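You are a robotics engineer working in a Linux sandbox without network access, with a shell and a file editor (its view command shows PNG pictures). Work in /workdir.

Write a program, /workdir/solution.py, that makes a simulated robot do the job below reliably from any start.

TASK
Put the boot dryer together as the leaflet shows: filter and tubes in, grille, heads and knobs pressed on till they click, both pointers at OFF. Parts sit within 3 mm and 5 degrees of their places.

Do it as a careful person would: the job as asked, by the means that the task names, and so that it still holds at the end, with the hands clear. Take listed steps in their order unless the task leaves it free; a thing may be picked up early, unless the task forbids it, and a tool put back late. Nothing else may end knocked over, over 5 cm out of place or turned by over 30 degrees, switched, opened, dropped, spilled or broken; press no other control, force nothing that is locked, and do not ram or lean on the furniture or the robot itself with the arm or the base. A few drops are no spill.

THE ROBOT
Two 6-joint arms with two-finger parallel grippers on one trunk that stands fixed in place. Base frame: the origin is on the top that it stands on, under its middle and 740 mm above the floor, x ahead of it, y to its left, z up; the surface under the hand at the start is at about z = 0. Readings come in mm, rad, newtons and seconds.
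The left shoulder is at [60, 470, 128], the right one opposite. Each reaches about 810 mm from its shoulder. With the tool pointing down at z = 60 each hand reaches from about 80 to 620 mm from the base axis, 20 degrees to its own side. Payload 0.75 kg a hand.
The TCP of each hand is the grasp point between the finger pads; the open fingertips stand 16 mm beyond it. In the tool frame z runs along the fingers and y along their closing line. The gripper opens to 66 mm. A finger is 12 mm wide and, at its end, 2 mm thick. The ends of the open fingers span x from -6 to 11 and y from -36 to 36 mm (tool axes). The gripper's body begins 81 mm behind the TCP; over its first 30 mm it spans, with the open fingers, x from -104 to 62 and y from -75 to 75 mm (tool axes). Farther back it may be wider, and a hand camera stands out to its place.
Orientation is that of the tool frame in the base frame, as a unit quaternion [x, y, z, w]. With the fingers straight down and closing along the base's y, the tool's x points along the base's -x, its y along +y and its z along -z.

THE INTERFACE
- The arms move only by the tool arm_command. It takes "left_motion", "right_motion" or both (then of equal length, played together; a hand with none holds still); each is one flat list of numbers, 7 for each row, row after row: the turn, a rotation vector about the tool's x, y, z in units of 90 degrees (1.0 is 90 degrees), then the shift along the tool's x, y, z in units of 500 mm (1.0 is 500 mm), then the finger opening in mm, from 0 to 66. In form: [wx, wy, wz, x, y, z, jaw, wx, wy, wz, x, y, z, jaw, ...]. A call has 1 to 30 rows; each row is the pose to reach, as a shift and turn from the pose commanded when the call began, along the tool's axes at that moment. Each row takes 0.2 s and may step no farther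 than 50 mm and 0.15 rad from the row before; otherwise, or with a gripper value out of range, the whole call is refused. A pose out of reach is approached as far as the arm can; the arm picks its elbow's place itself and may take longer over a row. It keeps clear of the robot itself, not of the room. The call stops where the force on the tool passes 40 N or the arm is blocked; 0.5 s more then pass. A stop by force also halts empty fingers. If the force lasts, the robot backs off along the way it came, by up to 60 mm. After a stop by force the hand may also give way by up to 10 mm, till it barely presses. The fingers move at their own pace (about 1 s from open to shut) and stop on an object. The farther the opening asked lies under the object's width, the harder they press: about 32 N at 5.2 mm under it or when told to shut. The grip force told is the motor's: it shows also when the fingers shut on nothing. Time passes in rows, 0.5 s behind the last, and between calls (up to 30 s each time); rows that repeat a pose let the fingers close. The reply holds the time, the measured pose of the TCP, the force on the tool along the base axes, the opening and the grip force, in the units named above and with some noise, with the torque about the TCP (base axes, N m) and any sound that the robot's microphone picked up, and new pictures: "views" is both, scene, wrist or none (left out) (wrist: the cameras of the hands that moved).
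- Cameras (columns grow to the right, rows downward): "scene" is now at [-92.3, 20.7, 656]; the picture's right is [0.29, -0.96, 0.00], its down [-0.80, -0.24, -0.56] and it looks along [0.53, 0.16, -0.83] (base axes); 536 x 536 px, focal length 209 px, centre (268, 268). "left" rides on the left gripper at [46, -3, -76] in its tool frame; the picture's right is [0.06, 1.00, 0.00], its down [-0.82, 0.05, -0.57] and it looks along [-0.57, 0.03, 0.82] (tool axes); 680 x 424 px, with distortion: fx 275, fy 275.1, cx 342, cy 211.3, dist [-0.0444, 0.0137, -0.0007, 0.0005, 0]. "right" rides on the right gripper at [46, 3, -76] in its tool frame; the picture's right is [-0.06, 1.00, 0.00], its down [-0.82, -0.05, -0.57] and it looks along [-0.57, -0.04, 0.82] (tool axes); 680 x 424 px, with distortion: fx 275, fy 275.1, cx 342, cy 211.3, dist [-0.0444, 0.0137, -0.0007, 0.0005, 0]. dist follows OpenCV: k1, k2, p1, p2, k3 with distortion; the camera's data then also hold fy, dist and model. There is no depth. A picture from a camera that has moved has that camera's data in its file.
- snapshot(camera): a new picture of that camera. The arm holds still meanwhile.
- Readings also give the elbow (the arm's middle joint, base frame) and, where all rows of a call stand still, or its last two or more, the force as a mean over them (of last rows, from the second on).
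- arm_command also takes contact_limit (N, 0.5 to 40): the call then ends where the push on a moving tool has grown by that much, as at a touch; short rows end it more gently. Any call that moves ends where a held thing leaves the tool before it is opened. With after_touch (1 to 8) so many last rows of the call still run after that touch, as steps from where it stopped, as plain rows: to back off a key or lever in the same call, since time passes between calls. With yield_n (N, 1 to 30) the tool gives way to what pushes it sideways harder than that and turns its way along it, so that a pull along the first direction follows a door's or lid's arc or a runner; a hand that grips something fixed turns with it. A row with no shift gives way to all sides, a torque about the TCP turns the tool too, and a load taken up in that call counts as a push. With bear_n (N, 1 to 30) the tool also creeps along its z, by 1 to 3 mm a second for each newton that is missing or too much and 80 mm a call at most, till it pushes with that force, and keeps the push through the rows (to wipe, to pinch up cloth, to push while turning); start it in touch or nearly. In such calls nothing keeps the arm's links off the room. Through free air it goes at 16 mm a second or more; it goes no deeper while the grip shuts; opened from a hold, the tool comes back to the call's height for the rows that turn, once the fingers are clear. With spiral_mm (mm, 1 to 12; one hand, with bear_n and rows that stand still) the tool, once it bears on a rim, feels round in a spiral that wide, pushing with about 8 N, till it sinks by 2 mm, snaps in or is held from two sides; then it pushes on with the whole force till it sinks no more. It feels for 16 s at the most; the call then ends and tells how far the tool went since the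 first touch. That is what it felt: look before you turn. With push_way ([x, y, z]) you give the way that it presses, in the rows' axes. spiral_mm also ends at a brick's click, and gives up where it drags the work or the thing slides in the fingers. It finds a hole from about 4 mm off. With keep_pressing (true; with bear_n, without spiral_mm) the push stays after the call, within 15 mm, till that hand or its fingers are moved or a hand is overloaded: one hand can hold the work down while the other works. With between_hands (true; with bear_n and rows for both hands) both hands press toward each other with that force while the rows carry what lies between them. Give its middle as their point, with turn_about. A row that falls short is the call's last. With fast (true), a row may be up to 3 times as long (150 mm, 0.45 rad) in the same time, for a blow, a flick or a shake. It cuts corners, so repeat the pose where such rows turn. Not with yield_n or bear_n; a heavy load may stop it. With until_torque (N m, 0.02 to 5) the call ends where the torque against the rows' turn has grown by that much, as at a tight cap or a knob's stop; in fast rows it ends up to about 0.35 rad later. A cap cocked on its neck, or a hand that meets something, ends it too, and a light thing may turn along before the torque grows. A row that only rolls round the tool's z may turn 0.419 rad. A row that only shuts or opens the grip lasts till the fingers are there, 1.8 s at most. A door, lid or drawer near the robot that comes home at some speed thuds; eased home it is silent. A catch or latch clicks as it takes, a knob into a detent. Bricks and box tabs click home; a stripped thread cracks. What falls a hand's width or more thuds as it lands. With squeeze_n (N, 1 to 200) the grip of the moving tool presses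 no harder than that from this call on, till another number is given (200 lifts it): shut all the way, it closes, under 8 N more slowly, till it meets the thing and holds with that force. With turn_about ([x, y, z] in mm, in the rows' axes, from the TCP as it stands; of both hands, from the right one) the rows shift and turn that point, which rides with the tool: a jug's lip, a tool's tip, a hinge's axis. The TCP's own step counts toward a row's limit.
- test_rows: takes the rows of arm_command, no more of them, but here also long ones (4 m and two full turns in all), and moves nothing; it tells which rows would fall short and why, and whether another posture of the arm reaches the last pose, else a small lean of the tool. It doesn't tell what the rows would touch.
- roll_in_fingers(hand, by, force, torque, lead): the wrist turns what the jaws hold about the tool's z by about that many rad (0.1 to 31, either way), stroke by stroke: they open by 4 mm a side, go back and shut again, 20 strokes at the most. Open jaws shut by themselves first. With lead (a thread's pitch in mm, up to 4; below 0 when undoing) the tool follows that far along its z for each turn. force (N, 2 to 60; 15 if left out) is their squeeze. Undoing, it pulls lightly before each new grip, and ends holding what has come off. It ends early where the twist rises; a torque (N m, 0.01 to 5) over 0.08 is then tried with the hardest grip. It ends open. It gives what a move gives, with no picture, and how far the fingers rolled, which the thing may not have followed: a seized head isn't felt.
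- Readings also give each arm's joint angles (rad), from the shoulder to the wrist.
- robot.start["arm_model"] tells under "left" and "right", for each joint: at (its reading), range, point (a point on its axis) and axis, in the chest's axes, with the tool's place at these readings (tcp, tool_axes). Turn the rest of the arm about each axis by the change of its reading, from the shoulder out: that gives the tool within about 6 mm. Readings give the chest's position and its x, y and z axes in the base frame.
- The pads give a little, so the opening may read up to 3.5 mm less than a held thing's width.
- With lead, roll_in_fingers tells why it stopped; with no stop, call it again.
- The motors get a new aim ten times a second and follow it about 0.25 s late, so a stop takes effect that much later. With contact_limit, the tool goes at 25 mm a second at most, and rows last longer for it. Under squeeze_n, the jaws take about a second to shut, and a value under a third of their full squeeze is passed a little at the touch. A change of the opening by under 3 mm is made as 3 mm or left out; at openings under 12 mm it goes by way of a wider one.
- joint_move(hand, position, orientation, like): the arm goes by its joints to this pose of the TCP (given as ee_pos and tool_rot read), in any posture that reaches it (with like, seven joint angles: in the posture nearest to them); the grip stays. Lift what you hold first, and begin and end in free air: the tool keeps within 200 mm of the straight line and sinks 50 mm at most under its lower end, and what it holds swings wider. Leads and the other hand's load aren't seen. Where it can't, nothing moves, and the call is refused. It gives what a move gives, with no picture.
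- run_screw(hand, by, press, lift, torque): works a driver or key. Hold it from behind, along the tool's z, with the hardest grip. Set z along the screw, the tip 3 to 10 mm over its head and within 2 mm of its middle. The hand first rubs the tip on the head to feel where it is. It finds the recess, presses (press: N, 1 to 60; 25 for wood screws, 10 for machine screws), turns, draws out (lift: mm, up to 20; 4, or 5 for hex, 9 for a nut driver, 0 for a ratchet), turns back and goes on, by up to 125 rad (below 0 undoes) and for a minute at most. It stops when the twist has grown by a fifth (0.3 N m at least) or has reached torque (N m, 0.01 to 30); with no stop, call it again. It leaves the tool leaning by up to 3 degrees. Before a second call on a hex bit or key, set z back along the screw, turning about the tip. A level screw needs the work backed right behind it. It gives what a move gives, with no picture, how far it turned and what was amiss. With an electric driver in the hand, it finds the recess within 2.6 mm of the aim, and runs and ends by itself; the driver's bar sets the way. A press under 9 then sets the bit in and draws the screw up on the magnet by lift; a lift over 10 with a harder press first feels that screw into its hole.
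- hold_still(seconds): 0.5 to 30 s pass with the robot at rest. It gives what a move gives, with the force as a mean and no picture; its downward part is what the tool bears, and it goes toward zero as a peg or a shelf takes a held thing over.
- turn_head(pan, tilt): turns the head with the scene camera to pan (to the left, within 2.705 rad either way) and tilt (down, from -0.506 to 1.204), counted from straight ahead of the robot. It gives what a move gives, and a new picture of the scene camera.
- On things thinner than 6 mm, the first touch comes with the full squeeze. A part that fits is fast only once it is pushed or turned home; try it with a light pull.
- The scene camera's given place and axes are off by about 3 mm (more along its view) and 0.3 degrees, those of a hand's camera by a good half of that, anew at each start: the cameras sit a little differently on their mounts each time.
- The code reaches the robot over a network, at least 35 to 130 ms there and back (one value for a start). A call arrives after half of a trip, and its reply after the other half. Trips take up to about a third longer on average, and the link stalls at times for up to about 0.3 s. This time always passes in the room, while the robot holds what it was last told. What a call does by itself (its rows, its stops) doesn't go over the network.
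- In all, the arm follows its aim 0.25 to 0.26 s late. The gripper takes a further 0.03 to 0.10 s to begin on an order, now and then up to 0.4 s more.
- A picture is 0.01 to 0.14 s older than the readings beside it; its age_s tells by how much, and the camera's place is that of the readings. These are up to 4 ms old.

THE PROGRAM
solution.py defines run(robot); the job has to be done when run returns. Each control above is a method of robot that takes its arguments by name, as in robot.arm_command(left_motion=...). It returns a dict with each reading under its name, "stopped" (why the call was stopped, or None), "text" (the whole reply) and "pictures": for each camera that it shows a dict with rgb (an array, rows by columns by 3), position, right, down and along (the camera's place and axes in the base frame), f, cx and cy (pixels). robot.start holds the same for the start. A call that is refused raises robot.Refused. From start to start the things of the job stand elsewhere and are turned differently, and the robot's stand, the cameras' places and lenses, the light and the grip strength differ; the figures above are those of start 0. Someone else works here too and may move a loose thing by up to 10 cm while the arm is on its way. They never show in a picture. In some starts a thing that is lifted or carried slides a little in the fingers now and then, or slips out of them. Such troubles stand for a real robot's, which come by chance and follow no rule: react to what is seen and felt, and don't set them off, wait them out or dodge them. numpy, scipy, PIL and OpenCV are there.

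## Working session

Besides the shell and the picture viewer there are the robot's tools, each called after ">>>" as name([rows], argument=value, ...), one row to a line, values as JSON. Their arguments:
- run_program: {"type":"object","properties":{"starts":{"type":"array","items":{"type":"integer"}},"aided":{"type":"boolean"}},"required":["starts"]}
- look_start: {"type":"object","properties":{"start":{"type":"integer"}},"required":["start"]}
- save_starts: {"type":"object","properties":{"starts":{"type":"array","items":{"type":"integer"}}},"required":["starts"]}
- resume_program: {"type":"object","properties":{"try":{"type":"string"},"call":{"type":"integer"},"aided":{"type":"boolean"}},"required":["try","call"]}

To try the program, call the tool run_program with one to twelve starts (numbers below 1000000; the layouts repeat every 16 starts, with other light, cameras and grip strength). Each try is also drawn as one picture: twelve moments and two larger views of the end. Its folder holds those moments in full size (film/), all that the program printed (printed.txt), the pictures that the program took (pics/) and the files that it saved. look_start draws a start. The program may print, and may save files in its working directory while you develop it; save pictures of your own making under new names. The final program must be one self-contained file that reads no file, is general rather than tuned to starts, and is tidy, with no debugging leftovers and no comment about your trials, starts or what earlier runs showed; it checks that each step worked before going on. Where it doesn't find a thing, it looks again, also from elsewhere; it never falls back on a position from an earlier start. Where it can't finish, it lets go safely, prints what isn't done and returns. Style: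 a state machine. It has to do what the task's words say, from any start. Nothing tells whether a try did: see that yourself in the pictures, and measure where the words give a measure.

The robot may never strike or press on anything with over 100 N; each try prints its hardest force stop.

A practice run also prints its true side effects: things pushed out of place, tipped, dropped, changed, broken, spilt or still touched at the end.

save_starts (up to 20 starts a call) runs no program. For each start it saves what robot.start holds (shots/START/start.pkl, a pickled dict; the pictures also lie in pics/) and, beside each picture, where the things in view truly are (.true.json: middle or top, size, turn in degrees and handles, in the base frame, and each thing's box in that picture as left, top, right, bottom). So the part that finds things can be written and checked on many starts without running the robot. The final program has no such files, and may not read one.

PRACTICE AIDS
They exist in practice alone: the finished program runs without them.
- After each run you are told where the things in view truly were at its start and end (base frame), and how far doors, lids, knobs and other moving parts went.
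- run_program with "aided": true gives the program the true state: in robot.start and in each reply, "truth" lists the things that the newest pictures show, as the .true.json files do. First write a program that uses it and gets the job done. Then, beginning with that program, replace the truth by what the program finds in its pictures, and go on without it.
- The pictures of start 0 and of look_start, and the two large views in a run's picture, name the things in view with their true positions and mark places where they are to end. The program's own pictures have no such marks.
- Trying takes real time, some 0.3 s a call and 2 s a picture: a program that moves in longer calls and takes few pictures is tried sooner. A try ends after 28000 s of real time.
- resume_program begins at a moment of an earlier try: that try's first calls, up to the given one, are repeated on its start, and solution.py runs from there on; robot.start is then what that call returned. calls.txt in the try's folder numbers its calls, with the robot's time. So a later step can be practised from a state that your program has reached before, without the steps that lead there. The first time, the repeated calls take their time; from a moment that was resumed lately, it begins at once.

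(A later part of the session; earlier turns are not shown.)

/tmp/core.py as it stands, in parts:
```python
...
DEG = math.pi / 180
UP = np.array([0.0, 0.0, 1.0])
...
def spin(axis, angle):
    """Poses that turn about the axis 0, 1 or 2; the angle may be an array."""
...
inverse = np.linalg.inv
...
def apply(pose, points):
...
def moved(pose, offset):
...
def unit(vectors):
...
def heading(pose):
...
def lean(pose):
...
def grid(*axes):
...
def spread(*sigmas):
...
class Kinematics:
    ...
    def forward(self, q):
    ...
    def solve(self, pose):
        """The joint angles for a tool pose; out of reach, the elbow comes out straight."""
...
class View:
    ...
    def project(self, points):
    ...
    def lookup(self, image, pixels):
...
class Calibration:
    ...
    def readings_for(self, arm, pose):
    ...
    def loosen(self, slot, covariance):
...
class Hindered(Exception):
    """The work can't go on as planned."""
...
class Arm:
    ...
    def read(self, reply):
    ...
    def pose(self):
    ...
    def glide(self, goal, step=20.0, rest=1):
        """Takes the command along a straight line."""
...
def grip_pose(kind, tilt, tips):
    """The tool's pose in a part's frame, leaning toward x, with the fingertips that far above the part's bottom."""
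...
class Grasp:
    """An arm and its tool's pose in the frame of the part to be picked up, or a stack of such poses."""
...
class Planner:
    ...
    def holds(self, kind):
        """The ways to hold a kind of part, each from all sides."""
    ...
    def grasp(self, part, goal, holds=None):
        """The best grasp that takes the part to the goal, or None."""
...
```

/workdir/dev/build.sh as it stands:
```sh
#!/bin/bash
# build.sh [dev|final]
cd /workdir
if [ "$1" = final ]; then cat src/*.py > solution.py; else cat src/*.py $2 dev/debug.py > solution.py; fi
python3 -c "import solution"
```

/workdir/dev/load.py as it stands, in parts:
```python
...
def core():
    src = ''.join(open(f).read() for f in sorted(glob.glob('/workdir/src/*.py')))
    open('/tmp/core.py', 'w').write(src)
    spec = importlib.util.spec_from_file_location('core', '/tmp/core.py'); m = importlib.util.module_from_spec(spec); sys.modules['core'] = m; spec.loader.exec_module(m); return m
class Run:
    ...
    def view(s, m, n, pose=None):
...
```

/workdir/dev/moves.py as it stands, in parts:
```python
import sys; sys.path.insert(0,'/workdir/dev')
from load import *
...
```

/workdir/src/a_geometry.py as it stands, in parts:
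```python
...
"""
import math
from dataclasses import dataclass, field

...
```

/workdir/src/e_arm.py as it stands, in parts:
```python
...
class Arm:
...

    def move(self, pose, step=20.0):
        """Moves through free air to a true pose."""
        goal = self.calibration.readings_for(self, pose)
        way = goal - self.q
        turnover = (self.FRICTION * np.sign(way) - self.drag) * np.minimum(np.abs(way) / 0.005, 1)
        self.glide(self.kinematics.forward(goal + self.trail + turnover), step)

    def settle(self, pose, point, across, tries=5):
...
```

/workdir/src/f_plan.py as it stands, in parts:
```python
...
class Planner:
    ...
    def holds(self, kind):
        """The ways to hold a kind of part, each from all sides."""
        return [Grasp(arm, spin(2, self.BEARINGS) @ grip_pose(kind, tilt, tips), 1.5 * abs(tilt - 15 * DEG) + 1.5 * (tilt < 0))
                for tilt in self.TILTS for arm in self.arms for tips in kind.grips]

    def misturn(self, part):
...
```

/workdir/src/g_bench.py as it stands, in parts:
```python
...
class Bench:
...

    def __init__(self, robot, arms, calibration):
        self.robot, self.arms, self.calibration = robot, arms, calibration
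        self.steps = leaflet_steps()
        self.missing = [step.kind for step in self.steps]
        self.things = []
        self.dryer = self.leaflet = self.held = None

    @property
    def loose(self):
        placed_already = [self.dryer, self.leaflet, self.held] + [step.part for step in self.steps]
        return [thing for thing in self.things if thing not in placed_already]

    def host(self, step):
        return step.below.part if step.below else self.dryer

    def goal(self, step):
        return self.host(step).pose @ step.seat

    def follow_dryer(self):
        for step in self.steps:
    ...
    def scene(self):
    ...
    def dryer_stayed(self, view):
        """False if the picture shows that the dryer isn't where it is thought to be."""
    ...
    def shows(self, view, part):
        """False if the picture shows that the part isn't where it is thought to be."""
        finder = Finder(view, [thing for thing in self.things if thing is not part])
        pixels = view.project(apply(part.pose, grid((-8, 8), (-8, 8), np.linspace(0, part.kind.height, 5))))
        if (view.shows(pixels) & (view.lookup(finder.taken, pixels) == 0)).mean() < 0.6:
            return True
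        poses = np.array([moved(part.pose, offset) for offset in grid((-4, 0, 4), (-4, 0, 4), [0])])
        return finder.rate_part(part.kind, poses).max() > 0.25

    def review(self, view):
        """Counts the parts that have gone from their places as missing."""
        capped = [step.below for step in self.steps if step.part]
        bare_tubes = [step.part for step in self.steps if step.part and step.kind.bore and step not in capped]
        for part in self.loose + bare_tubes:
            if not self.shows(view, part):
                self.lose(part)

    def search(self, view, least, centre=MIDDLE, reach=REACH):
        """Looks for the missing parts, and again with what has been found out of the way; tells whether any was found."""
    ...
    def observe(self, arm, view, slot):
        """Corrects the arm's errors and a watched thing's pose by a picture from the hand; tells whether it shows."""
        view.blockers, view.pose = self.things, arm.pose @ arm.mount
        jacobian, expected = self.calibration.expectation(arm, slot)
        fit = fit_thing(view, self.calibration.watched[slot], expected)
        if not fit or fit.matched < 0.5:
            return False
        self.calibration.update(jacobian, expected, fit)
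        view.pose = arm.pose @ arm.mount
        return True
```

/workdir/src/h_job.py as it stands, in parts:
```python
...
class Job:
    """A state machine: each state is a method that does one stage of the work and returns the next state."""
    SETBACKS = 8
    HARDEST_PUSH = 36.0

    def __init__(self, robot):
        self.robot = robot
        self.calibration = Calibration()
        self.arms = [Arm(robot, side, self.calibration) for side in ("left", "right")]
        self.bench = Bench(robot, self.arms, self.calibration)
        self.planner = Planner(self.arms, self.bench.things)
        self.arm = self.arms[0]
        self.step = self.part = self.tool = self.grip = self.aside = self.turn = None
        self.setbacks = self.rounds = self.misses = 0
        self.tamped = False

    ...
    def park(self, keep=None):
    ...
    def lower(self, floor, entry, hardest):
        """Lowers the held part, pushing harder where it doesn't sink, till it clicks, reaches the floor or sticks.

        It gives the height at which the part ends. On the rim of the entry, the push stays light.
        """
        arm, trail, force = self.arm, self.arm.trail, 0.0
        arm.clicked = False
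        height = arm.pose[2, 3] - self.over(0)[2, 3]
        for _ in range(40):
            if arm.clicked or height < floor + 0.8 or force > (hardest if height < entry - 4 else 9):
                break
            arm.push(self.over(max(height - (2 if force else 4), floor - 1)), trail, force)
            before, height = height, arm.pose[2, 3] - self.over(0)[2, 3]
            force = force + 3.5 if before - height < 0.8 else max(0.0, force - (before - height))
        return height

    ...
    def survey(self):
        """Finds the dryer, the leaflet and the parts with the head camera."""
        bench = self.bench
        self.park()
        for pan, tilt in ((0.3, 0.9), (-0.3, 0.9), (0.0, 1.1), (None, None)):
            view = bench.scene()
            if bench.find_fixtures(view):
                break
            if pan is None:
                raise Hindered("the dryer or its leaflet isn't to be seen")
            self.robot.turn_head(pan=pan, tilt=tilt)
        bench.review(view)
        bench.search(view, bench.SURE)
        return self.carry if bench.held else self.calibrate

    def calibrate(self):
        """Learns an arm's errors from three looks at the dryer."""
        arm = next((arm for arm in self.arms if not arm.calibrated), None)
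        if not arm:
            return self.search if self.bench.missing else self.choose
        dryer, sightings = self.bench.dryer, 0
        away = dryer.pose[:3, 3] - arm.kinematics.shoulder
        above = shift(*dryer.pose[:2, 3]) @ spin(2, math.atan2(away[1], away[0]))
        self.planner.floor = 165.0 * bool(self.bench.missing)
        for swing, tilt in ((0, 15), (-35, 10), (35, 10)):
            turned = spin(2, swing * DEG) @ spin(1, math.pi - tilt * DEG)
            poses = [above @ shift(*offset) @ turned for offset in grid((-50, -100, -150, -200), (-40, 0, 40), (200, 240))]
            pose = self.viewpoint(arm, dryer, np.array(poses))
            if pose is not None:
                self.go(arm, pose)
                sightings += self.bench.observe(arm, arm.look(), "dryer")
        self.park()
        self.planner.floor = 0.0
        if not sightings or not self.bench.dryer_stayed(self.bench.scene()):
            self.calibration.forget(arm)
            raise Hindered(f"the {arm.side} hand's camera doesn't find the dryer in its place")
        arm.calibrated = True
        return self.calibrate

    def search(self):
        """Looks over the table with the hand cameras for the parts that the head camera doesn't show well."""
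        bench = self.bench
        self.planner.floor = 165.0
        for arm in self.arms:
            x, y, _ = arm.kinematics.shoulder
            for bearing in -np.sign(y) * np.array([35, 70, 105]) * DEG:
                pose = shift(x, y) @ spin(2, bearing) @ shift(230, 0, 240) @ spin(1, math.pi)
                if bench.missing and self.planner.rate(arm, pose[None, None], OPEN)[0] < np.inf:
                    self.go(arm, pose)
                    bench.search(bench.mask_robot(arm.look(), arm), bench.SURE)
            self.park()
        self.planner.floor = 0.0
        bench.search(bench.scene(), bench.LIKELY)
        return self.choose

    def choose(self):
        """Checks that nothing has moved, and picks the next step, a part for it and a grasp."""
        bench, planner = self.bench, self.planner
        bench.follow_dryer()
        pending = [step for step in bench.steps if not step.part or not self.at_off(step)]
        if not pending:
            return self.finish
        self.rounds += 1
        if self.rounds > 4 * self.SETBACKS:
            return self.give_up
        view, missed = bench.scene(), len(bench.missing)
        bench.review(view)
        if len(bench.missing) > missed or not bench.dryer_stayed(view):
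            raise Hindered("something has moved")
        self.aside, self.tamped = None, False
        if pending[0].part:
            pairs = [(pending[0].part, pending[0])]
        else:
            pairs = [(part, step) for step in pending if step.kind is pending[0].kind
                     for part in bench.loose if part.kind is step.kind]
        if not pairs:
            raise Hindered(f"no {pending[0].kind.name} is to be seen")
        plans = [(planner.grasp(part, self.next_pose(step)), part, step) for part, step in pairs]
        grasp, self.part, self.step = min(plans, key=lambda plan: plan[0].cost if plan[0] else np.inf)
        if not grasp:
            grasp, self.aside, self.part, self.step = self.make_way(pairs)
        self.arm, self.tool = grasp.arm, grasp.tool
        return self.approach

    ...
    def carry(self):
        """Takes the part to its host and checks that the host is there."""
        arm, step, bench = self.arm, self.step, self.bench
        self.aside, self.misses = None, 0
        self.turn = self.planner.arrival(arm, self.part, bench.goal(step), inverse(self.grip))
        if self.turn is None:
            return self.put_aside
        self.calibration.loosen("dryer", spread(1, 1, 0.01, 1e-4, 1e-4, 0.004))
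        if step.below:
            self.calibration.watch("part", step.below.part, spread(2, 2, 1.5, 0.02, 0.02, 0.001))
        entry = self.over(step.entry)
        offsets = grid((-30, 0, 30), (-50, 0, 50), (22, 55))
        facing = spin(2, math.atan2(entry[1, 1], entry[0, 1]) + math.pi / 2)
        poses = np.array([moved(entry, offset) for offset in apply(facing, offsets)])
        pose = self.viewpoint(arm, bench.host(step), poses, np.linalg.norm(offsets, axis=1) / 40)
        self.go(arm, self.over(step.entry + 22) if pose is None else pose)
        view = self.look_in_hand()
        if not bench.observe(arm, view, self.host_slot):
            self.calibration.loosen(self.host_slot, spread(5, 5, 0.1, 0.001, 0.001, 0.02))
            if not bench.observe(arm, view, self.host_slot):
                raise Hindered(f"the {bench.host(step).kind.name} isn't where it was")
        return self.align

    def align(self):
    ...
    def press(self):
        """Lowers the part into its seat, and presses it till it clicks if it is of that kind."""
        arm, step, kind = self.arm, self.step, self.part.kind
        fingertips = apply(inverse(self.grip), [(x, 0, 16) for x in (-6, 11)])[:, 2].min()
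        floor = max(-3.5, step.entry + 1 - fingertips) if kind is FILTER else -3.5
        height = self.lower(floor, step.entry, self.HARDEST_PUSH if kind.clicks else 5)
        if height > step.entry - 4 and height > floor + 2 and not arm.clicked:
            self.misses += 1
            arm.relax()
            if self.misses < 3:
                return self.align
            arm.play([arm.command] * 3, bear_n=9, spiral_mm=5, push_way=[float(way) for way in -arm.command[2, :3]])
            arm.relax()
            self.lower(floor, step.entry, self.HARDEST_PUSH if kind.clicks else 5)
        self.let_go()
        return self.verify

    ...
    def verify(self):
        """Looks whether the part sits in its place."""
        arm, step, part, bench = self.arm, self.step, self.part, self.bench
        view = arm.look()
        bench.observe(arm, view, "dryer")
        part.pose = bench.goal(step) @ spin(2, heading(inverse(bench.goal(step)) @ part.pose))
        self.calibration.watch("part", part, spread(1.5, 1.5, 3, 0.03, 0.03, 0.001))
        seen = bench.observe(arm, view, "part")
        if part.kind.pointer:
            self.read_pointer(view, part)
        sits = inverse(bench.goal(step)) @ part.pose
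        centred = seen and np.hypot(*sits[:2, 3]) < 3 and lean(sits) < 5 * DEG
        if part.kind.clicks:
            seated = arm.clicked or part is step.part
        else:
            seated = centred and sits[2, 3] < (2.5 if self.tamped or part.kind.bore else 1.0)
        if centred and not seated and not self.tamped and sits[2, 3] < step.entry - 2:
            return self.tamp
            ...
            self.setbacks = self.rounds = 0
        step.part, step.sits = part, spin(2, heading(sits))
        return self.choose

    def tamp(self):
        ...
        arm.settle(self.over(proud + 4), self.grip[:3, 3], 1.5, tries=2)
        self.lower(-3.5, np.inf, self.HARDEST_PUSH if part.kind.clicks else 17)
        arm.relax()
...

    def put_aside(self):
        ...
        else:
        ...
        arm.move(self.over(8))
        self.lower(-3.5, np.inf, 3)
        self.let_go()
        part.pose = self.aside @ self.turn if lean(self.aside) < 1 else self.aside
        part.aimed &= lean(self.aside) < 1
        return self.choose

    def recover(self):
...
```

View /tmp/a.png

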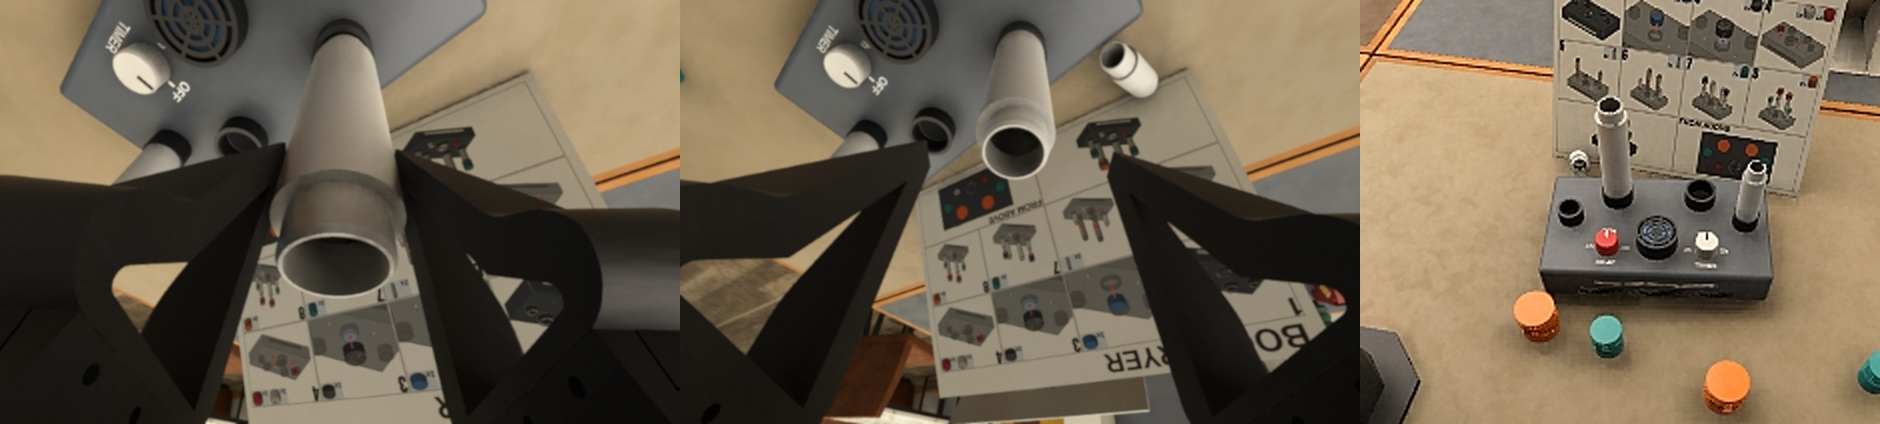

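```bash
cd /workdir
cat > dev/sub.py <<'EOF'
def sub(f, a, b, n=1):
    f = f if '/' in f else [p for p in __import__('glob').glob('/workdir/src/*.py') if p.split('/')[-1].startswith(f)][0]
    s = open(f).read(); assert s.count(a) >= 1, (f, a); assert n == 0 or s.count(a) == 1, ('many', f, a); open(f, 'w').write(s.replace(a, b))
EOF
python3 - <<'EOF'
import sys; sys.path.insert(0,'/workdir/dev')
from sub import sub
s = open('src/g_bench.py').read()
a = s.index('        pixels = view.project(apply(part.pose, grid((-8, 8)'); b = s.index('    def review')
s = s[:a] + '''        core = view.project(apply(part.pose, np.outer(np.linspace(0.25, 0.7, 5) * part.kind.height, UP)))
        free = view.shows(core) & (view.lookup(cv2.dilate(finder.taken, None), core) == 0)
        return (view.lookup(cv2.dilate(finder.maps[part.kind.colour], None), core)[free] > 0.3).all()

''' + s[b:]
open('src/g_bench.py','w').write(s)
sub('g', '''        """Corrects the arm's errors and a watched thing's pose by a picture from the hand; tells whether it shows."""
''', '''        """Corrects the arm's errors and a watched thing's pose by a picture from the hand.

        It tells whether the thing shows in its place, and gives None if too little of that place is in view.
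        """
''')
sub('g', '''        if not fit or fit.matched < 0.5:
            return False
''', '''        if not fit or fit.count < 40:
            return None
        if fit.matched < 0.5:
            return False
''')
sub('f', '''        return [Grasp(arm, spin(2, self.BEARINGS) @ grip_pose(kind, tilt, tips), 1.5 * abs(tilt - 15 * DEG) + 1.5 * (tilt < 0))
                for tilt in self.TILTS for arm in self.arms for tips in kind.grips]
''', '''        holds = []
        for tilt, arm, tips in itertools.product(self.TILTS, self.arms, kind.grips):
            tool = grip_pose(kind, tilt, tips)
            foot_unseen = unit(inverse(tool @ arm.mount)[:3, 3])[2] < math.cos(37 * DEG)
            cost = 1.5 * abs(tilt - 15 * DEG) + 1.5 * (tilt < 0) + 2.5 * foot_unseen
            holds.append(Grasp(arm, spin(2, self.BEARINGS) @ tool, cost))
        return holds
''')
sub('a', 'import math\n', 'import itertools\nimport math\n')
sub('h', '''        if not bench.observe(arm, view, self.host_slot):
            self.calibration.loosen(self.host_slot, spread(5, 5, 0.1, 0.001, 0.001, 0.02))
            if not bench.observe(arm, view, self.host_slot):
                raise Hindered(f"the {bench.host(step).kind.name} isn't where it was")
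        return self.align
''', '''        seen = bench.observe(arm, view, self.host_slot)
        if seen is False:
            self.calibration.loosen(self.host_slot, spread(5, 5, 0.1, 0.001, 0.001, 0.02))
            seen = bench.observe(arm, view, self.host_slot)
        if not (bench.dryer_stayed(bench.scene()) if seen is None else seen):
            raise Hindered(f"the {bench.host(step).kind.name} isn't where it was")
        return self.align
''')
sub('h', '''        arm, trail, force = self.arm, self.arm.trail, 0.0
''', '''        arm, force = self.arm, 0.0
        trail = arm.trail_toward(moved(arm.pose, -10 * UP))
''')
sub('h', '''            if arm.clicked or height < floor + 0.8 or force > (hardest if height < entry - 4 else 9):
''', '''            limit = hardest if height < entry - 4 else 7
            if arm.clicked or height < floor + 0.8 or force > limit + 12 or (force > 3 and arm.force[2] > limit):
''')
sub('e', '''    @property
    def trail(self):
        return self.kinematics.solve(self.command) - self.q

''', '')
sub('e', '''    def move(self, pose, step=20.0):
        """Moves through free air to a true pose."""
        goal = self.calibration.readings_for(self, pose)
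        way = goal - self.q
        turnover = (self.FRICTION * np.sign(way) - self.drag) * np.minimum(np.abs(way) / 0.005, 1)
        self.glide(self.kinematics.forward(goal + self.trail + turnover), step)
''', '''    def trail_toward(self, pose):
        """How far the joints will trail their command on the way to a true pose."""
        way = self.calibration.readings_for(self, pose) - self.q
        turnover = (self.FRICTION * np.sign(way) - self.drag) * np.minimum(np.abs(way) / 0.005, 1)
        return self.kinematics.solve(self.command) - self.q + turnover

    def move(self, pose, step=20.0):
        """Moves through free air to a true pose."""
        self.glide(self.kinematics.forward(self.calibration.readings_for(self, pose) + self.trail_toward(pose)), step)
''')
sub('h', 'self.HARDEST_PUSH if kind.clicks else 5', 'self.HARDEST_PUSH if kind.clicks else 8', 0)
sub('h', 'self.lower(-3.5, np.inf, 3)', 'self.lower(-3.5, np.inf, 5)')
sub('h', 'self.HARDEST_PUSH if part.kind.clicks else 17', 'self.HARDEST_PUSH if part.kind.clicks else 16')
sub('h', 'HARDEST_PUSH = 36.0', 'HARDEST_PUSH = 33.0')
sub('h', '''            return self.search if self.bench.missing else self.choose
''', '''            return self.search if len(self.bench.missing) > self.unfound else self.choose
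''')
sub('h', '''        bench.search(bench.scene(), bench.LIKELY)
        return self.choose
''', '''        bench.search(bench.scene(), bench.LIKELY)
        self.unfound = len(bench.missing)
        return self.choose
''')
sub('h', 'self.setbacks = self.rounds = self.misses = 0', 'self.setbacks = self.rounds = self.misses = self.unfound = 0')
sub('h', '''        view, missed = bench.scene(), len(bench.missing)
        bench.review(view)
        if len(bench.missing) > missed or not bench.dryer_stayed(view):
            raise Hindered("something has moved")
''', '')
sub('h', '"""Checks that nothing has moved, and picks the next step, a part for it and a grasp."""', '"""Picks the next step, a part for it and a grasp."""')
sub('h', '''        if not pairs:
            raise''', '''        if not pairs:
            self.unfound = 0
            raise''')
sub('h', '''        step.part, step.sits = part, spin(2, heading(sits))
        return self.choose
''', '''        step.part, step.sits = part, spin(2, heading(sits))
        return self.survey
''')
sub('h', '''        part.aimed &= lean(self.aside) < 1
        return self.choose
''', '''        part.aimed &= lean(self.aside) < 1
        return self.survey
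''')
sub('h', '''        self.park()
        for pan, tilt in''', '''        self.park()
        bench.follow_dryer()
        for pan, tilt in''')
sub('h', '''        bench.follow_dryer()
        pending''', '''        pending''')
EOF
cat > dev/sum.sh <<'EOF'
#!/bin/bash
# sum.sh RUNPREFIX : short summary per start
for d in /workdir/runs/$1*; do echo "== $(basename $d)"; grep "!!\|lost\|TAMP\|TWIST\|SEARCH\|PUT_ASIDE\|Traceback\|Error\|stopped\|thud\|heard: [^s]" $d/trace.txt | cut -c1-${2:-150} | head -${3:-14}; done
EOF
chmod +x dev/sum.sh; grep -n "\.trail\b" src/*.py dev/debug.py; dev/build.sh dev
```

```text
(no output)
```

>>> run_program(starts=[16,17,18,19,20,21,22,23], aided=true)

```text
start 16: the program ran to its end; ended at 724 s after 530 calls; force stops 0; side effects: none; picture: runs/013_start16/film.png
truly, at the start (base frame, mm): dryer base middle [438.0, 13.0, 44.0], turned -92.0 degrees; air filter middle [209.0, 228.0, 11.0], turned 125.0 degrees; boot tube middle [352.0, 393.0, 83.0], turned 51.0 degrees; boot tube middle [412.0, 269.0, 83.0], turned 98.0 degrees; glove tube middle [326.0, 319.0, 55.0], turned -92.0 degrees; glove tube middle [293.0, 238.0, 55.0], turned -90.0 degrees; filter grille middle [257.0, -7.0, 14.0], turned -120.0 degrees; heat knob middle [304.0, -85.0, 11.0], turned 12.0 degrees; timer knob middle [272.0, -186.0, 11.0], turned -135.0 degrees; boot head middle [211.0, 138.0, 25.0], turned -123.0 degrees; boot head middle [271.0, 396.0, 25.0], turned 120.0 degrees; glove head middle [86.0, -184.0, 23.0], turned 52.0 degrees; glove head middle [125.0, -52.0, 23.0], turned 101.0 degrees; leaflet middle [655.0, 50.0, 133.0], turned -92.0 degrees
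truly, at the end (base frame, mm): dryer base middle [438.0, 13.0, 44.0], turned -92.0 degrees; boot tube middle [485.0, 71.0, 149.0], turned 19.0 degrees; boot tube middle [480.0, -48.0, 149.0], turned -175.0 degrees; glove tube middle [438.0, -112.0, 121.0], turned 167.0 degrees; glove tube middle [448.0, 137.0, 121.0], turned -52.0 degrees; filter grille middle [402.0, 14.0, 80.0], turned -108.0 degrees; heat knob middle [395.0, 83.0, 77.0], turned -93.0 degrees; timer knob middle [389.0, -53.0, 77.0], turned -92.0 degrees; boot head middle [486.0, 70.0, 241.0], turned 146.0 degrees; boot head middle [480.0, -49.0, 240.0], turned 14.0 degrees; glove head middle [438.0, -111.0, 183.0], turned 8.0 degrees; glove head middle [448.0, 137.0, 183.0], turned 142.0 degrees
#530 The boot dryer is put together.
calls 530 cpu 44

start 17: the program ran to its end; ended at 802 s after 565 calls; force stops 0; side effects: none; picture: runs/013_start17/film.png
truly, at the start (base frame, mm): dryer base middle [260.0, 55.0, 44.0], turned -135.0 degrees; air filter middle [266.0, 369.0, 11.0], turned -117.0 degrees; boot tube middle [366.0, 536.0, 83.0], turned 61.0 degrees; boot tube middle [461.0, 244.0, 83.0], turned 43.0 degrees; glove tube middle [417.0, 341.0, 55.0], turned 66.0 degrees; glove tube middle [365.0, 308.0, 55.0], turned -159.0 degrees; filter grille middle [114.0, 152.0, 14.0], turned -44.0 degrees; heat knob middle [-31.0, 212.0, 11.0], turned -61.0 degrees; timer knob middle [-78.0, 147.0, 11.0], turned -2.0 degrees; boot head middle [185.0, 308.0, 25.0], turned -52.0 degrees; boot head middle [246.0, 496.0, 25.0], turned -4.0 degrees; glove head middle [-59.0, -147.0, 23.0], turned 107.0 degrees; glove head middle [51.0, 252.0, 23.0], turned 26.0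 degrees; leaflet middle [531.0, -461.0, 133.0], turned 45.0 degrees
truly, at the end (base frame, mm): dryer base middle [261.0, 55.0, 44.0], turned -135.0 degrees; air filter middle [235.0, 81.0, 77.0], turned -36.0 degrees; boot tube middle [335.0, 66.0, 149.0], turned -13.0 degrees; boot tube middle [250.0, -19.0, 149.0], turned -8.0 degrees; glove tube middle [352.0, 139.0, 121.0], turned -120.0 degrees; glove tube middle [176.0, -36.0, 121.0], turned 126.0 degrees; filter grille middle [235.0, 81.0, 80.0], turned -23.0 degrees; heat knob middle [276.0, 136.0, 77.0], turned -136.0 degrees; timer knob middle [180.0, 40.0, 77.0], turned -135.0 degrees; boot head middle [185.0, 308.0, 25.0], turned -52.0 degrees; boot head middle [246.0, 496.0, 25.0], turned -4.0 degrees; glove head middle [176.0, -36.0, 183.0], turned 56.0 degrees; glove head middle [356.0, 132.0, 191.0], turned 155.0 degrees; leaflet middle [531.0, -461.0, 133.0], turned 45.0 degrees
#258 carry: the part slipped out of the fingers
#516 verify: the glove head doesn't sit in its place
#524 approach: the glove head isn't where it was
#531 approach: the glove head isn't where it was
#537 approach: the glove head isn't where it was
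#543 approach: the glove head isn't where it was
#550 approach: the glove head isn't where it was
#557 approach: the glove head isn't where it was
#564 approach: the glove head isn't where it was
#565 Not done: glove head, boot head, boot head
calls 565 cpu 50

start 18: the program ran to its end; ended at 1013 s after 793 calls; force stops 0; side effects: none; picture: runs/013_start18/film.png
truly, at the start (base frame, mm): dryer base middle [441.0, 57.0, 44.0], turned -86.0 degrees; air filter middle [182.0, 279.0, 11.0], turned 13.0 degrees; boot tube middle [374.0, 430.0, 83.0], turned -67.0 degrees; boot tube middle [498.0, 292.0, 83.0], turned -99.0 degrees; glove tube middle [363.0, 337.0, 55.0], turned -31.0 degrees; glove tube middle [412.0, 275.0, 55.0], turned -64.0 degrees; filter grille middle [123.0, 61.0, 14.0], turned 107.0 degrees; heat knob middle [287.0, -127.0, 11.0], turned 146.0 degrees; timer knob middle [143.0, -41.0, 11.0], turned 176.0 degrees; boot head middle [287.0, 102.0, 25.0], turned -26.0 degrees; boot head middle [249.0, 402.0, 25.0], turned 57.0 degrees; glove head middle [261.0, -199.0, 23.0], turned 70.0 degrees; glove head middle [246.0, 25.0, 23.0], turned 88.0 degrees; leaflet middle [670.0, 43.0, 133.0], turned -89.0 degrees
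truly, at the end (base frame, mm): dryer base middle [441.0, 57.0, 44.0], turned -86.0 degrees; air filter middle [220.0, 235.0, 11.0], turned 86.0 degrees; boot tube middle [374.0, 430.0, 83.0], turned -67.0 degrees; boot tube middle [498.0, 292.0, 83.0], turned -99.0 degrees; glove tube middle [363.0, 337.0, 55.0], turned -31.0 degrees; glove tube middle [412.0, 275.0, 55.0], turned -64.0 degrees; filter grille middle [123.0, 61.0, 14.0], turned 107.0 degrees; heat knob middle [287.0, -127.0, 11.0], turned 146.0 degrees; timer knob middle [143.0, -41.0, 11.0], turned 176.0 degrees; boot head middle [287.0, 102.0, 25.0], turned -26.0 degrees; boot head middle [249.0, 402.0, 25.0], turned 57.0 degrees; glove head middle [261.0, -199.0, 23.0], turned 70.0 degrees; glove head middle [246.0, 25.0, 23.0], turned 88.0 degrees
#793 Not done: air filter, filter grille, heat knob, timer knob, glove tube, glove tube, boot tube, boot tube, glove head, glove head, boot head, boot head
calls 793 cpu 64

start 19: the program ran to its end; ended at 1495 s after 1100 calls; force stops 0; side effects: none; picture: runs/013_start19/film.png
truly, at the start (base frame, mm): dryer base middle [409.0, 42.0, 44.0], turned -90.0 degrees; air filter middle [273.0, 184.0, 11.0], turned 108.0 degrees; boot tube middle [197.0, 471.0, 83.0], turned -168.0 degrees; boot tube middle [403.0, 245.0, 83.0], turned -102.0 degrees; glove tube middle [293.0, 434.0, 55.0], turned 82.0 degrees; glove tube middle [366.0, 322.0, 55.0], turned -41.0 degrees; filter grille middle [257.0, 58.0, 14.0], turned 30.0 degrees; heat knob middle [254.0, -43.0, 11.0], turned -75.0 degrees; timer knob middle [202.0, -159.0, 11.0], turned -122.0 degrees; boot head middle [155.0, 211.0, 25.0], turned -72.0 degrees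; boot head middle [254.0, 303.0, 25.0], turned -47.0 degrees; glove head middle [172.0, -240.0, 23.0], turned -52.0 degrees; glove head middle [160.0, 13.0, 23.0], turned -77.0 degrees; leaflet middle [641.0, 123.0, 133.0], turned -96.0 degrees
truly, at the end (base frame, mm): dryer base middle [431.0, 50.0, 44.0], turned -98.0 degrees; boot tube middle [197.0, 471.0, 83.0], turned -168.0 degrees; boot tube middle [403.0, 245.0, 83.0], turned -102.0 degrees; glove tube middle [442.0, 206.0, 121.0], turned -101.0 degrees; glove tube middle [454.0, 172.0, 121.0], turned -109.0 degrees; filter grille middle [395.0, 55.0, 80.0], turned 16.0 degrees; heat knob middle [395.0, 124.0, 77.0], turned -97.0 degrees; timer knob middle [375.0, -11.0, 77.0], turned -98.0 degrees; boot head middle [155.0, 211.0, 25.0], turned -72.0 degrees; boot head middle [254.0, 303.0, 25.0], turned -47.0 degrees; glove head middle [172.0, -240.0, 23.0], turned -52.0 degrees; glove head middle [160.0, 13.0, 23.0], turned -77.0 degrees
#983 verify: the glove tube doesn't sit in its place
#1004 choose: no glove tube is to be seen
#1020 choose: no glove tube is to be seen
#1036 choose: no glove tube is to be seen
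#1052 choose: no glove tube is to be seen
#1068 choose: no glove tube is to be seen
#1084 choose: no glove tube is to be seen
#1100 choose: no glove tube is to be seen
#1100 Not done: glove tube, glove tube, boot tube, boot tube, glove head, glove head, boot head, boot head
calls 1100 cpu 110

start 20: the program ran to its end; ended at 522 s after 333 calls; force stops 2, the hardest at 49 N; side effects: none; picture: runs/013_start20/film.png
truly, at the start (base frame, mm): dryer base middle [432.0, 11.0, 44.0], turned -84.0 degrees; air filter middle [133.0, 246.0, 11.0], turned 25.0 degrees; boot tube middle [294.0, 461.0, 83.0], turned 109.0 degrees; boot tube middle [522.0, 313.0, 83.0], turned 80.0 degrees; glove tube middle [364.0, 336.0, 55.0], turned 16.0 degrees; glove tube middle [287.0, 258.0, 55.0], turned -5.0 degrees; filter grille middle [180.0, 57.0, 14.0], turned -147.0 degrees; heat knob middle [230.0, -156.0, 11.0], turned -29.0 degrees; timer knob middle [230.0, -260.0, 11.0], turned 176.0 degrees; boot head middle [279.0, 168.0, 25.0], turned -91.0 degrees; boot head middle [217.0, 318.0, 25.0], turned 156.0 degrees; glove head middle [49.0, -157.0, 23.0], turned -119.0 degrees; glove head middle [227.0, -31.0, 23.0], turned 169.0 degrees; leaflet middle [658.0, -47.0, 133.0], turned -89.0 degrees
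truly, at the end (base frame, mm): dryer base middle [429.0, 11.0, 44.0], turned -83.0 degrees; air filter middle [393.0, 8.0, 77.0], turned 170.0 degrees; boot tube middle [294.0, 461.0, 83.0], turned 109.0 degrees; boot tube middle [522.0, 313.0, 83.0], turned 80.0 degrees; glove tube middle [335.0, 301.0, 16.0], turned 69.0 degrees; glove tube middle [420.0, 135.0, 121.0], turned 3.0 degrees; filter grille middle [393.0, 7.0, 80.0], turned -158.0 degrees; heat knob middle [375.0, 74.0, 77.0], turned -82.0 degrees; timer knob middle [391.0, -61.0, 77.0], turned -82.0 degrees; boot head middle [279.0, 168.0, 25.0], turned -91.0 degrees; boot head middle [217.0, 318.0, 25.0], turned 156.0 degrees; glove head middle [49.0, -157.0, 23.0], turned -119.0 degrees; glove head middle [144.0, -62.0, 23.0], turned 172.0 degrees
#274 align: the left arm was stopped: stopped in row 3 (left hand): the force on the tool passed its limit at 49 N (the readings are from after the stop); the commanded pose is now the measured one
#285 align: the left arm was stopped: stopped in row 3 (left hand): the force on the tool passed its limit at 48 N (the readings are from after the stop); the commanded pose is now the measured one
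#291 carry: the dryer base isn't where it was
#297 carry: the dryer base isn't where it was
#303 carry: the dryer base isn't where it was
#309 carry: the dryer base isn't where it was
#315 carry: the dryer base isn't where it was
#321 carry: the dryer base isn't where it was
#333 Not done: glove tube, glove tube, boot tube, boot tube, glove head, glove head, boot head, boot head
calls 333 cpu 45

start 21: the program ran to its end; ended at 597 s after 394 calls; force stops 8, the hardest at 61 N; side effects: none; picture: runs/013_start21/film.png
truly, at the start (base frame, mm): dryer base middle [407.0, 2.0, 44.0], turned 92.0 degrees; air filter middle [194.0, 235.0, 11.0], turned -54.0 degrees; boot tube middle [217.0, 364.0, 83.0], turned 97.0 degrees; boot tube middle [406.0, 273.0, 83.0], turned 121.0 degrees; glove tube middle [259.0, 282.0, 55.0], turned 87.0 degrees; glove tube middle [223.0, 150.0, 55.0], turned 145.0 degrees; filter grille middle [241.0, 43.0, 14.0], turned 14.0 degrees; heat knob middle [167.0, -105.0, 11.0], turned -76.0 degrees; timer knob middle [234.0, -127.0, 11.0], turned -162.0 degrees; boot head middle [144.0, -26.0, 25.0], turned -56.0 degrees; boot head middle [101.0, 256.0, 25.0], turned -42.0 degrees; glove head middle [116.0, -216.0, 23.0], turned 177.0 degrees; glove head middle [235.0, -66.0, 23.0], turned 10.0 degrees; leaflet middle [622.0, -57.0, 133.0], turned -88.0 degrees
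truly, at the end (base frame, mm): dryer base middle [407.0, 2.0, 44.0], turned 92.0 degrees; boot tube middle [217.0, 364.0, 83.0], turned 97.0 degrees; boot tube middle [406.0, 273.0, 83.0], turned 121.0 degrees; glove tube middle [195.0, 42.0, 16.0], turned 6.0 degrees; glove tube middle [398.0, 125.0, 121.0], turned -176.0 degrees; filter grille middle [443.0, 3.0, 80.0], turned 10.0 degrees; heat knob middle [456.0, -64.0, 77.0], turned 94.0 degrees; timer knob middle [451.0, 71.0, 77.0], turned 92.0 degrees; boot head middle [144.0, -26.0, 25.0], turned -56.0 degrees; boot head middle [101.0, 256.0, 25.0], turned -42.0 degrees; glove head middle [116.0, -216.0, 23.0], turned 177.0 degrees; glove head middle [235.0, -66.0, 23.0], turned 10.0 degrees
#304 align: the left arm was stopped: stopped in row 3 (left hand): the force on the tool passed its limit at 61 N (the readings are from after the stop); the commanded pose is now the measured one
#315 align: the left arm was stopped: stopped in row 3 (left hand): the force on the tool passed its limit at 44 N (the readings are from after the stop); the commanded pose is now the measured one
#326 align: the left arm was stopped: stopped in row 3 (left hand): the force on the tool passed its limit at 48 N (the readings are from after the stop); the commanded pose is now the measured one
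#337 align: the left arm was stopped: stopped in row 3 (left hand): the force on the tool passed its limit at 43 N (the readings are from after the stop); the commanded pose is now the measured one
#348 align: the left arm was stopped: stopped in row 3 (left hand): the force on the tool passed its limit at 46 N (the readings are from after the stop); the commanded pose is now the measured one
#359 align: the left arm was stopped: stopped in row 3 (left hand): the force on the tool passed its limit at 47 N (the readings are from after the stop); the commanded pose is now the measured one
#370 align: the left arm was stopped: stopped in row 3 (left hand): the force on the tool passed its limit at 42 N (the readings are from after the stop); the commanded pose is now the measured one
#381 align: the left arm was stopped: stopped in row 2 (left hand): the force on the tool passed its limit at 44 N (the readings are from after the stop); the commanded pose is now the measured one
#394 Not done: glove tube, glove tube, boot tube, boot tube, glove head, glove head, boot head, boot head
calls 394 cpu 52

start 22: the program ran to its end; ended at 1423 s after 872 calls; force stops 0; side effects: none; picture: runs/013_start22/film.png
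truly, at the start (base frame, mm): dryer base middle [431.0, 46.0, 44.0], turned -90.0 degrees; air filter middle [236.0, 188.0, 11.0], turned -54.0 degrees; boot tube middle [315.0, 479.0, 83.0], turned -80.0 degrees; boot tube middle [380.0, 303.0, 83.0], turned -79.0 degrees; glove tube middle [268.0, 329.0, 55.0], turned 137.0 degrees; glove tube middle [166.0, 188.0, 55.0], turned 46.0 degrees; filter grille middle [254.0, 37.0, 14.0], turned -111.0 degrees; heat knob middle [121.0, 26.0, 11.0], turned 163.0 degrees; timer knob middle [163.0, -108.0, 11.0], turned 40.0 degrees; boot head middle [129.0, 108.0, 25.0], turned -120.0 degrees; boot head middle [157.0, 315.0, 25.0], turned -49.0 degrees; glove head middle [262.0, -178.0, 23.0], turned -118.0 degrees; glove head middle [276.0, -93.0, 23.0], turned -62.0 degrees; leaflet middle [641.0, 70.0, 133.0], turned -89.0 degrees
truly, at the end (base frame, mm): dryer base middle [431.0, 46.0, 44.0], turned -90.0 degrees; air filter middle [255.0, 144.0, 11.0], turned -68.0 degrees; boot tube middle [315.0, 479.0, 83.0], turned -80.0 degrees; boot tube middle [380.0, 303.0, 83.0], turned -79.0 degrees; glove tube middle [268.0, 329.0, 55.0], turned 137.0 degrees; glove tube middle [166.0, 188.0, 55.0], turned 46.0 degrees; filter grille middle [254.0, 37.0, 14.0], turned -111.0 degrees; heat knob middle [121.0, 26.0, 11.0], turned 163.0 degrees; timer knob middle [163.0, -108.0, 11.0], turned 40.0 degrees; boot head middle [129.0, 108.0, 25.0], turned -120.0 degrees; boot head middle [157.0, 315.0, 25.0], turned -49.0 degrees; glove head middle [262.0, -178.0, 23.0], turned -118.0 degrees; glove head middle [276.0, -93.0, 23.0], turned -62.0 degrees
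#872 Not done: air filter, filter grille, heat knob, timer knob, glove tube, glove tube, boot tube, boot tube, glove head, glove head, boot head, boot head
calls 872 cpu 71

start 23: the program ran to its end; ended at 654 s after 510 calls; force stops 0; side effects: none; picture: runs/013_start23/film.png
truly, at the start (base frame, mm): dryer base middle [253.0, 66.0, 44.0], turned -128.0 degrees; air filter middle [294.0, 334.0, 11.0], turned 39.0 degrees; boot tube middle [543.0, 462.0, 83.0], turned 177.0 degrees; boot tube middle [422.0, 223.0, 83.0], turned -154.0 degrees; glove tube middle [357.0, 264.0, 55.0], turned 74.0 degrees; glove tube middle [363.0, 371.0, 55.0], turned 85.0 degrees; filter grille middle [130.0, 242.0, 14.0], turned -138.0 degrees; heat knob middle [32.0, 93.0, 11.0], turned -176.0 degrees; timer knob middle [-25.0, 202.0, 11.0], turned 143.0 degrees; boot head middle [189.0, 297.0, 25.0], turned -124.0 degrees; boot head middle [350.0, 492.0, 25.0], turned -144.0 degrees; glove head middle [-95.0, 146.0, 23.0], turned -128.0 degrees; glove head middle [52.0, 182.0, 23.0], turned -133.0 degrees; leaflet middle [531.0, -461.0, 133.0], turned 45.0 degrees
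truly, at the end (base frame, mm): dryer base middle [253.0, 66.0, 44.0], turned -128.0 degrees; air filter middle [225.0, 89.0, 77.0], turned -54.0 degrees; boot tube middle [252.0, -8.0, 149.0], turned 109.0 degrees; boot tube middle [325.0, 87.0, 149.0], turned 175.0 degrees; glove tube middle [332.0, 162.0, 121.0], turned 66.0 degrees; glove tube middle [181.0, -35.0, 121.0], turned 30.0 degrees; filter grille middle [224.0, 88.0, 80.0], turned 143.0 degrees; heat knob middle [258.0, 148.0, 77.0], turned -128.0 degrees; timer knob middle [175.0, 41.0, 77.0], turned -128.0 degrees; boot head middle [252.0, -9.0, 240.0], turned 97.0 degrees; boot head middle [325.0, 87.0, 240.0], turned 161.0 degrees; glove head middle [332.0, 162.0, 183.0], turned -52.0 degrees; glove head middle [181.0, -35.0, 183.0], turned -153.0 degrees; leaflet middle [531.0, -461.0, 133.0], turned 45.0 degrees
#510 The glove tube doesn't show in its place.
#510 The boot tube doesn't show in its place.
#510 The boot dryer is put together.
calls 510 cpu 43
```

```bash
cd /workdir; for s in 18 22; do echo == $s; sed -n '/CHOOSE/,$p' runs/013_start$s/trace.txt | head -24 | cut -c1-170; done; echo == 20;  awk '/^#2[56][0-9] .*APPROACH/{f=1} f' runs/013_start20/trace.txt | head -30 | cut -c1-190
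```

```text
== 18
#20 t=52.7 cpu=11 CHOOSE
#20 t=52.7 cpu=11 APPROACH left air filter@[187.  281.1  11. ] lean 0 yaw 0.0 tilt 20 aside=False
   #23 fit air filter: m=0.86 n=175 s=0.51 d=[ 0.4 -1.8 -1.5] [-0.1  0.  -0. ]
#23 t=61.9 cpu=11 TAKE
   #25 fit air filter: m=0.84 n=162 s=0.47 d=[ 0.  -0.5  0.1] [-0.   0.1 -0.1]
   settled [1.1 0.9 0.2] [0.  0.3 0.1] #26
   settled [0.4 0.5 0.9] [-0.1 -0.2  0.1] #28
#29 t=68.2 cpu=11 LIFT
   #31 fit air filter: m=0.88 n=98 s=0.38 d=[ 0.3  2.5 -1.2] [0.1 1.  0. ]
   pads in part [-0.8 -2.5 19.7] gap 39.7 air filter@[187.3 281.2  53.7] lean 1 yaw 0.2  truth [183.0, 281.0, 54.0] yaw 13.0 tilt 0
#31 t=69.5 cpu=11 CARRY
#31 t=69.5 cpu=11 PUT_ASIDE
   #33 fit air filter: m=0.78 n=98 s=0.35 d=[-0.  0.  0.] [ 0.1 -0.1  0. ]
   pads in part [-0.8 -2.5 19.7] gap 39.7 air filter@[220.9 239.3  57.9] lean 1 yaw 83.7  truth [216.0, 241.0, 58.0] yaw 96.0 tilt 1
   #36 push 0 h=3.0 off [-1.1 -0.7] F [ 0.1 -0.6  1.1] gap 39.7
   #37 push 0 h=-0.3 off [-0.8 -1. ] F [ 1.2 -0.2  1.9] gap 39.7
   #38 push 0 h=-0.8 off [ 0.2 -3.3] F [-0.4  2.8 14.3] gap 39.7
#42 t=83.9 cpu=11 SURVEY
   #44 fit-scene dryer base: m=0.93 n=514 s=0.59 d=[0.2 0.4 0. ] [ 0.  -0.   0.1]
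#44 t=88.9 cpu=12 CALIBRATE
#44 t=88.9 cpu=12 CHOOSE
#44 t=88.9 cpu=13 APPROACH left air filter@[220. 240.  11.] lean 0 yaw 84.0 tilt 10 aside=False
   #46 fit air filter: m=0.84 n=174 s=0.46 d=[-3.  -0.1 -1. ] [-0.1  0.2  0. ]
#46 t=94.3 cpu=13 TAKE
== 22
#19 t=53.7 cpu=11 CHOOSE
#19 t=53.7 cpu=11 APPROACH left air filter@[236.2 187.   11. ] lean 0 yaw 0.0 tilt 20 aside=False
   #22 fit air filter: m=0.71 n=175 s=0.40 d=[ 0.3  0.3 -0.8] [ 0.1  0.1 -0. ]
#22 t=63.9 cpu=12 TAKE
   #24 fit air filter: m=0.78 n=165 s=0.43 d=[-0.1 -0.4 -0.1] [ 0.1  0.1 -0.1]
   settled [-0.2  1.6 -1.3] [ 0.1  0.5 -0.2] #26
   settled [-0.1  0.5  0.4] [ 0.3 -0.3  0.1] #28
#29 t=71.6 cpu=12 LIFT
   #31 fit air filter: m=0.86 n=112 s=0.34 d=[-1.2  4.5 -0.6] [0.1 0.5 0. ]
   pads in part [ 0.3 -4.5 19.6] gap 39.7 air filter@[233.8 189.6  52. ] lean 1 yaw -0.0  truth [234.0, 190.0, 53.0] yaw -55.0 tilt 1
#31 t=73.1 cpu=12 CARRY
#31 t=73.1 cpu=12 PUT_ASIDE
   #33 fit air filter: m=0.87 n=112 s=0.40 d=[-0.2 -0.  -0.1] [-0.1  0.2  0. ]
   pads in part [ 0.4 -4.5 19.6] gap 39.7 air filter@[251.3 147.5  56.7] lean 0 yaw -11.9  truth [252.0, 148.0, 58.0] yaw -66.0 tilt 1
   #36 push 0 h=3.4 off [0.3 0.3] F [ 1.2 -0.3  2.1] gap 39.7
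   #37 push 0 h=-0.8 off [-0.1 -0. ] F [ 1.7 -1.   2.2] gap 39.7
   #38 push 0 h=-0.9 off [-0.2 -0. ] F [ 0.5  0.4 10.6] gap 39.7
#42 t=85.2 cpu=12 SURVEY
   #45 fit-scene dryer base: m=0.93 n=510 s=0.66 d=[-0.   0.3 -0. ] [-0.  0.  0.]
#45 t=95.0 cpu=13 CALIBRATE
#45 t=95.0 cpu=13 CHOOSE
#45 t=95.0 cpu=13 APPROACH left air filter@[250. 150.  11.] lean 0 yaw -12.0 tilt 20 aside=False
   #48 fit air filter: m=0.70 n=175 s=0.40 d=[ 1.5 -0.9 -0.6] [ 0.   0.1 -0. ]
#48 t=106.0 cpu=13 TAKE
== 20
#256 t=384.7 cpu=29 APPROACH left glove tube@[367.9 344.2  55. ] lean 0 yaw 0.0 tilt 10 aside=False
   #258 fit glove tube: m=0.87 n=381 s=0.48 d=[-0.5 -5.8  1.3] [-0.2 -0.4  0. ]
#258 t=388.5 cpu=30 TAKE
   #260 fit glove tube: m=0.86 n=369 s=0.46 d=[0.3 0.1 0.2] [ 0. -0. -0.]
   settled [-0.   0.3 -0.9] [ 0.2 -0.2  0.1] #262
   settled [-0.5  0.2 -0.9] [-0.1  0.3  0.5] #264
#265 t=396.1 cpu=30 LIFT
   #267 fit glove tube: m=0.83 n=290 s=0.45 d=[ 1.5  0.6 -0.1] [ 0.1 -0.3  0. ]
   pads in part [-2.   0.1 75.4] gap 29.3 glove tube@[366.2 339.8  99.6] lean 0 yaw 0.1  truth [363.0, 337.0, 99.0] yaw 16.0 tilt 0
#267 t=397.5 cpu=30 CARRY
   #269 fit glove tube: m=0.80 n=292 s=0.43 d=[ 0.2  0.1 -0.1] [ 0.1 -0.  -0. ]
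   pads in part [-2.1  0.2 75.5] gap 29.3 glove tube@[479.8 157.7 199. ] lean 0 yaw -1.2  truth [478.0, 156.0, 198.0] yaw 15.0 tilt 1
   #269 fit dryer base: m=0.82 n=176 s=0.50 d=[0.7 0.2 0.5] [ 0.  -0.1  0.1]
#269 t=400.8 cpu=30 ALIGN
   #272 fit glove tube: m=0.26 n=281 s=0.08 d=[ 0.7 -1.5 -5.7] [-2.7 -3.8  0. ]
   #272 fit glove tube: m=0.33 n=294 s=0.14 d=[ 17.  -13.2  -5.8] [ -8.7 -12.5   0. ]
   pads in part [-2.1  0.2 75.5] gap 29.6 glove tube@[436.7 144.2 167.2] lean 2 yaw 0.6  truth [441.0, 138.0, 167.0] yaw 26.0 tilt 23
   #272 fit dryer base: m=0.16 n=98 s=0.07 d=[ 0.8 -1.1  0.2] [-0.1 -0.1  0. ]
   #274 t=407.1 arm_command {} | stops so far: 1, the hardest at 49 N / stopped in row 3 (left hand): the force on the tool passed its limit at 49 N (the readings are from after the stop); t
!! align: the left arm was stopped: stopped in row 3 (left hand): the force on the tool passed its limit at 49 N (the readings are from after the stop); the commanded pose is now the measure
#274 t=407.1 cpu=31 RECOVER
   #275 t=408.2 arm_command {} | stops so far: 1, the hardest at 49 N
   #276 t=409.4 arm_command {} | stops so far: 1, the hardest at 49 N
#276 t=409.4 cpu=31 SURVEY
   #277 t=414.0 arm_command {} | stops so far: 1, the hardest at 49 N
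   #278 fit-scene dryer base: m=0.82 n=436 s=0.50 d=[-1.7 -1.3  0. ] [ 0.  -0.   0.9]
   #278 search ['glove tube'] 1.15
#278 t=414.0 cpu=32 CARRY
   #279 t=419.7 arm_command {} | stops so far: 1, the hardest at 49 N
   #280 fit glove tube: m=0.22 n=308 s=0.10 d=[-1.  -1.4  1.1] [ 0.7  1.  -0.1]
```

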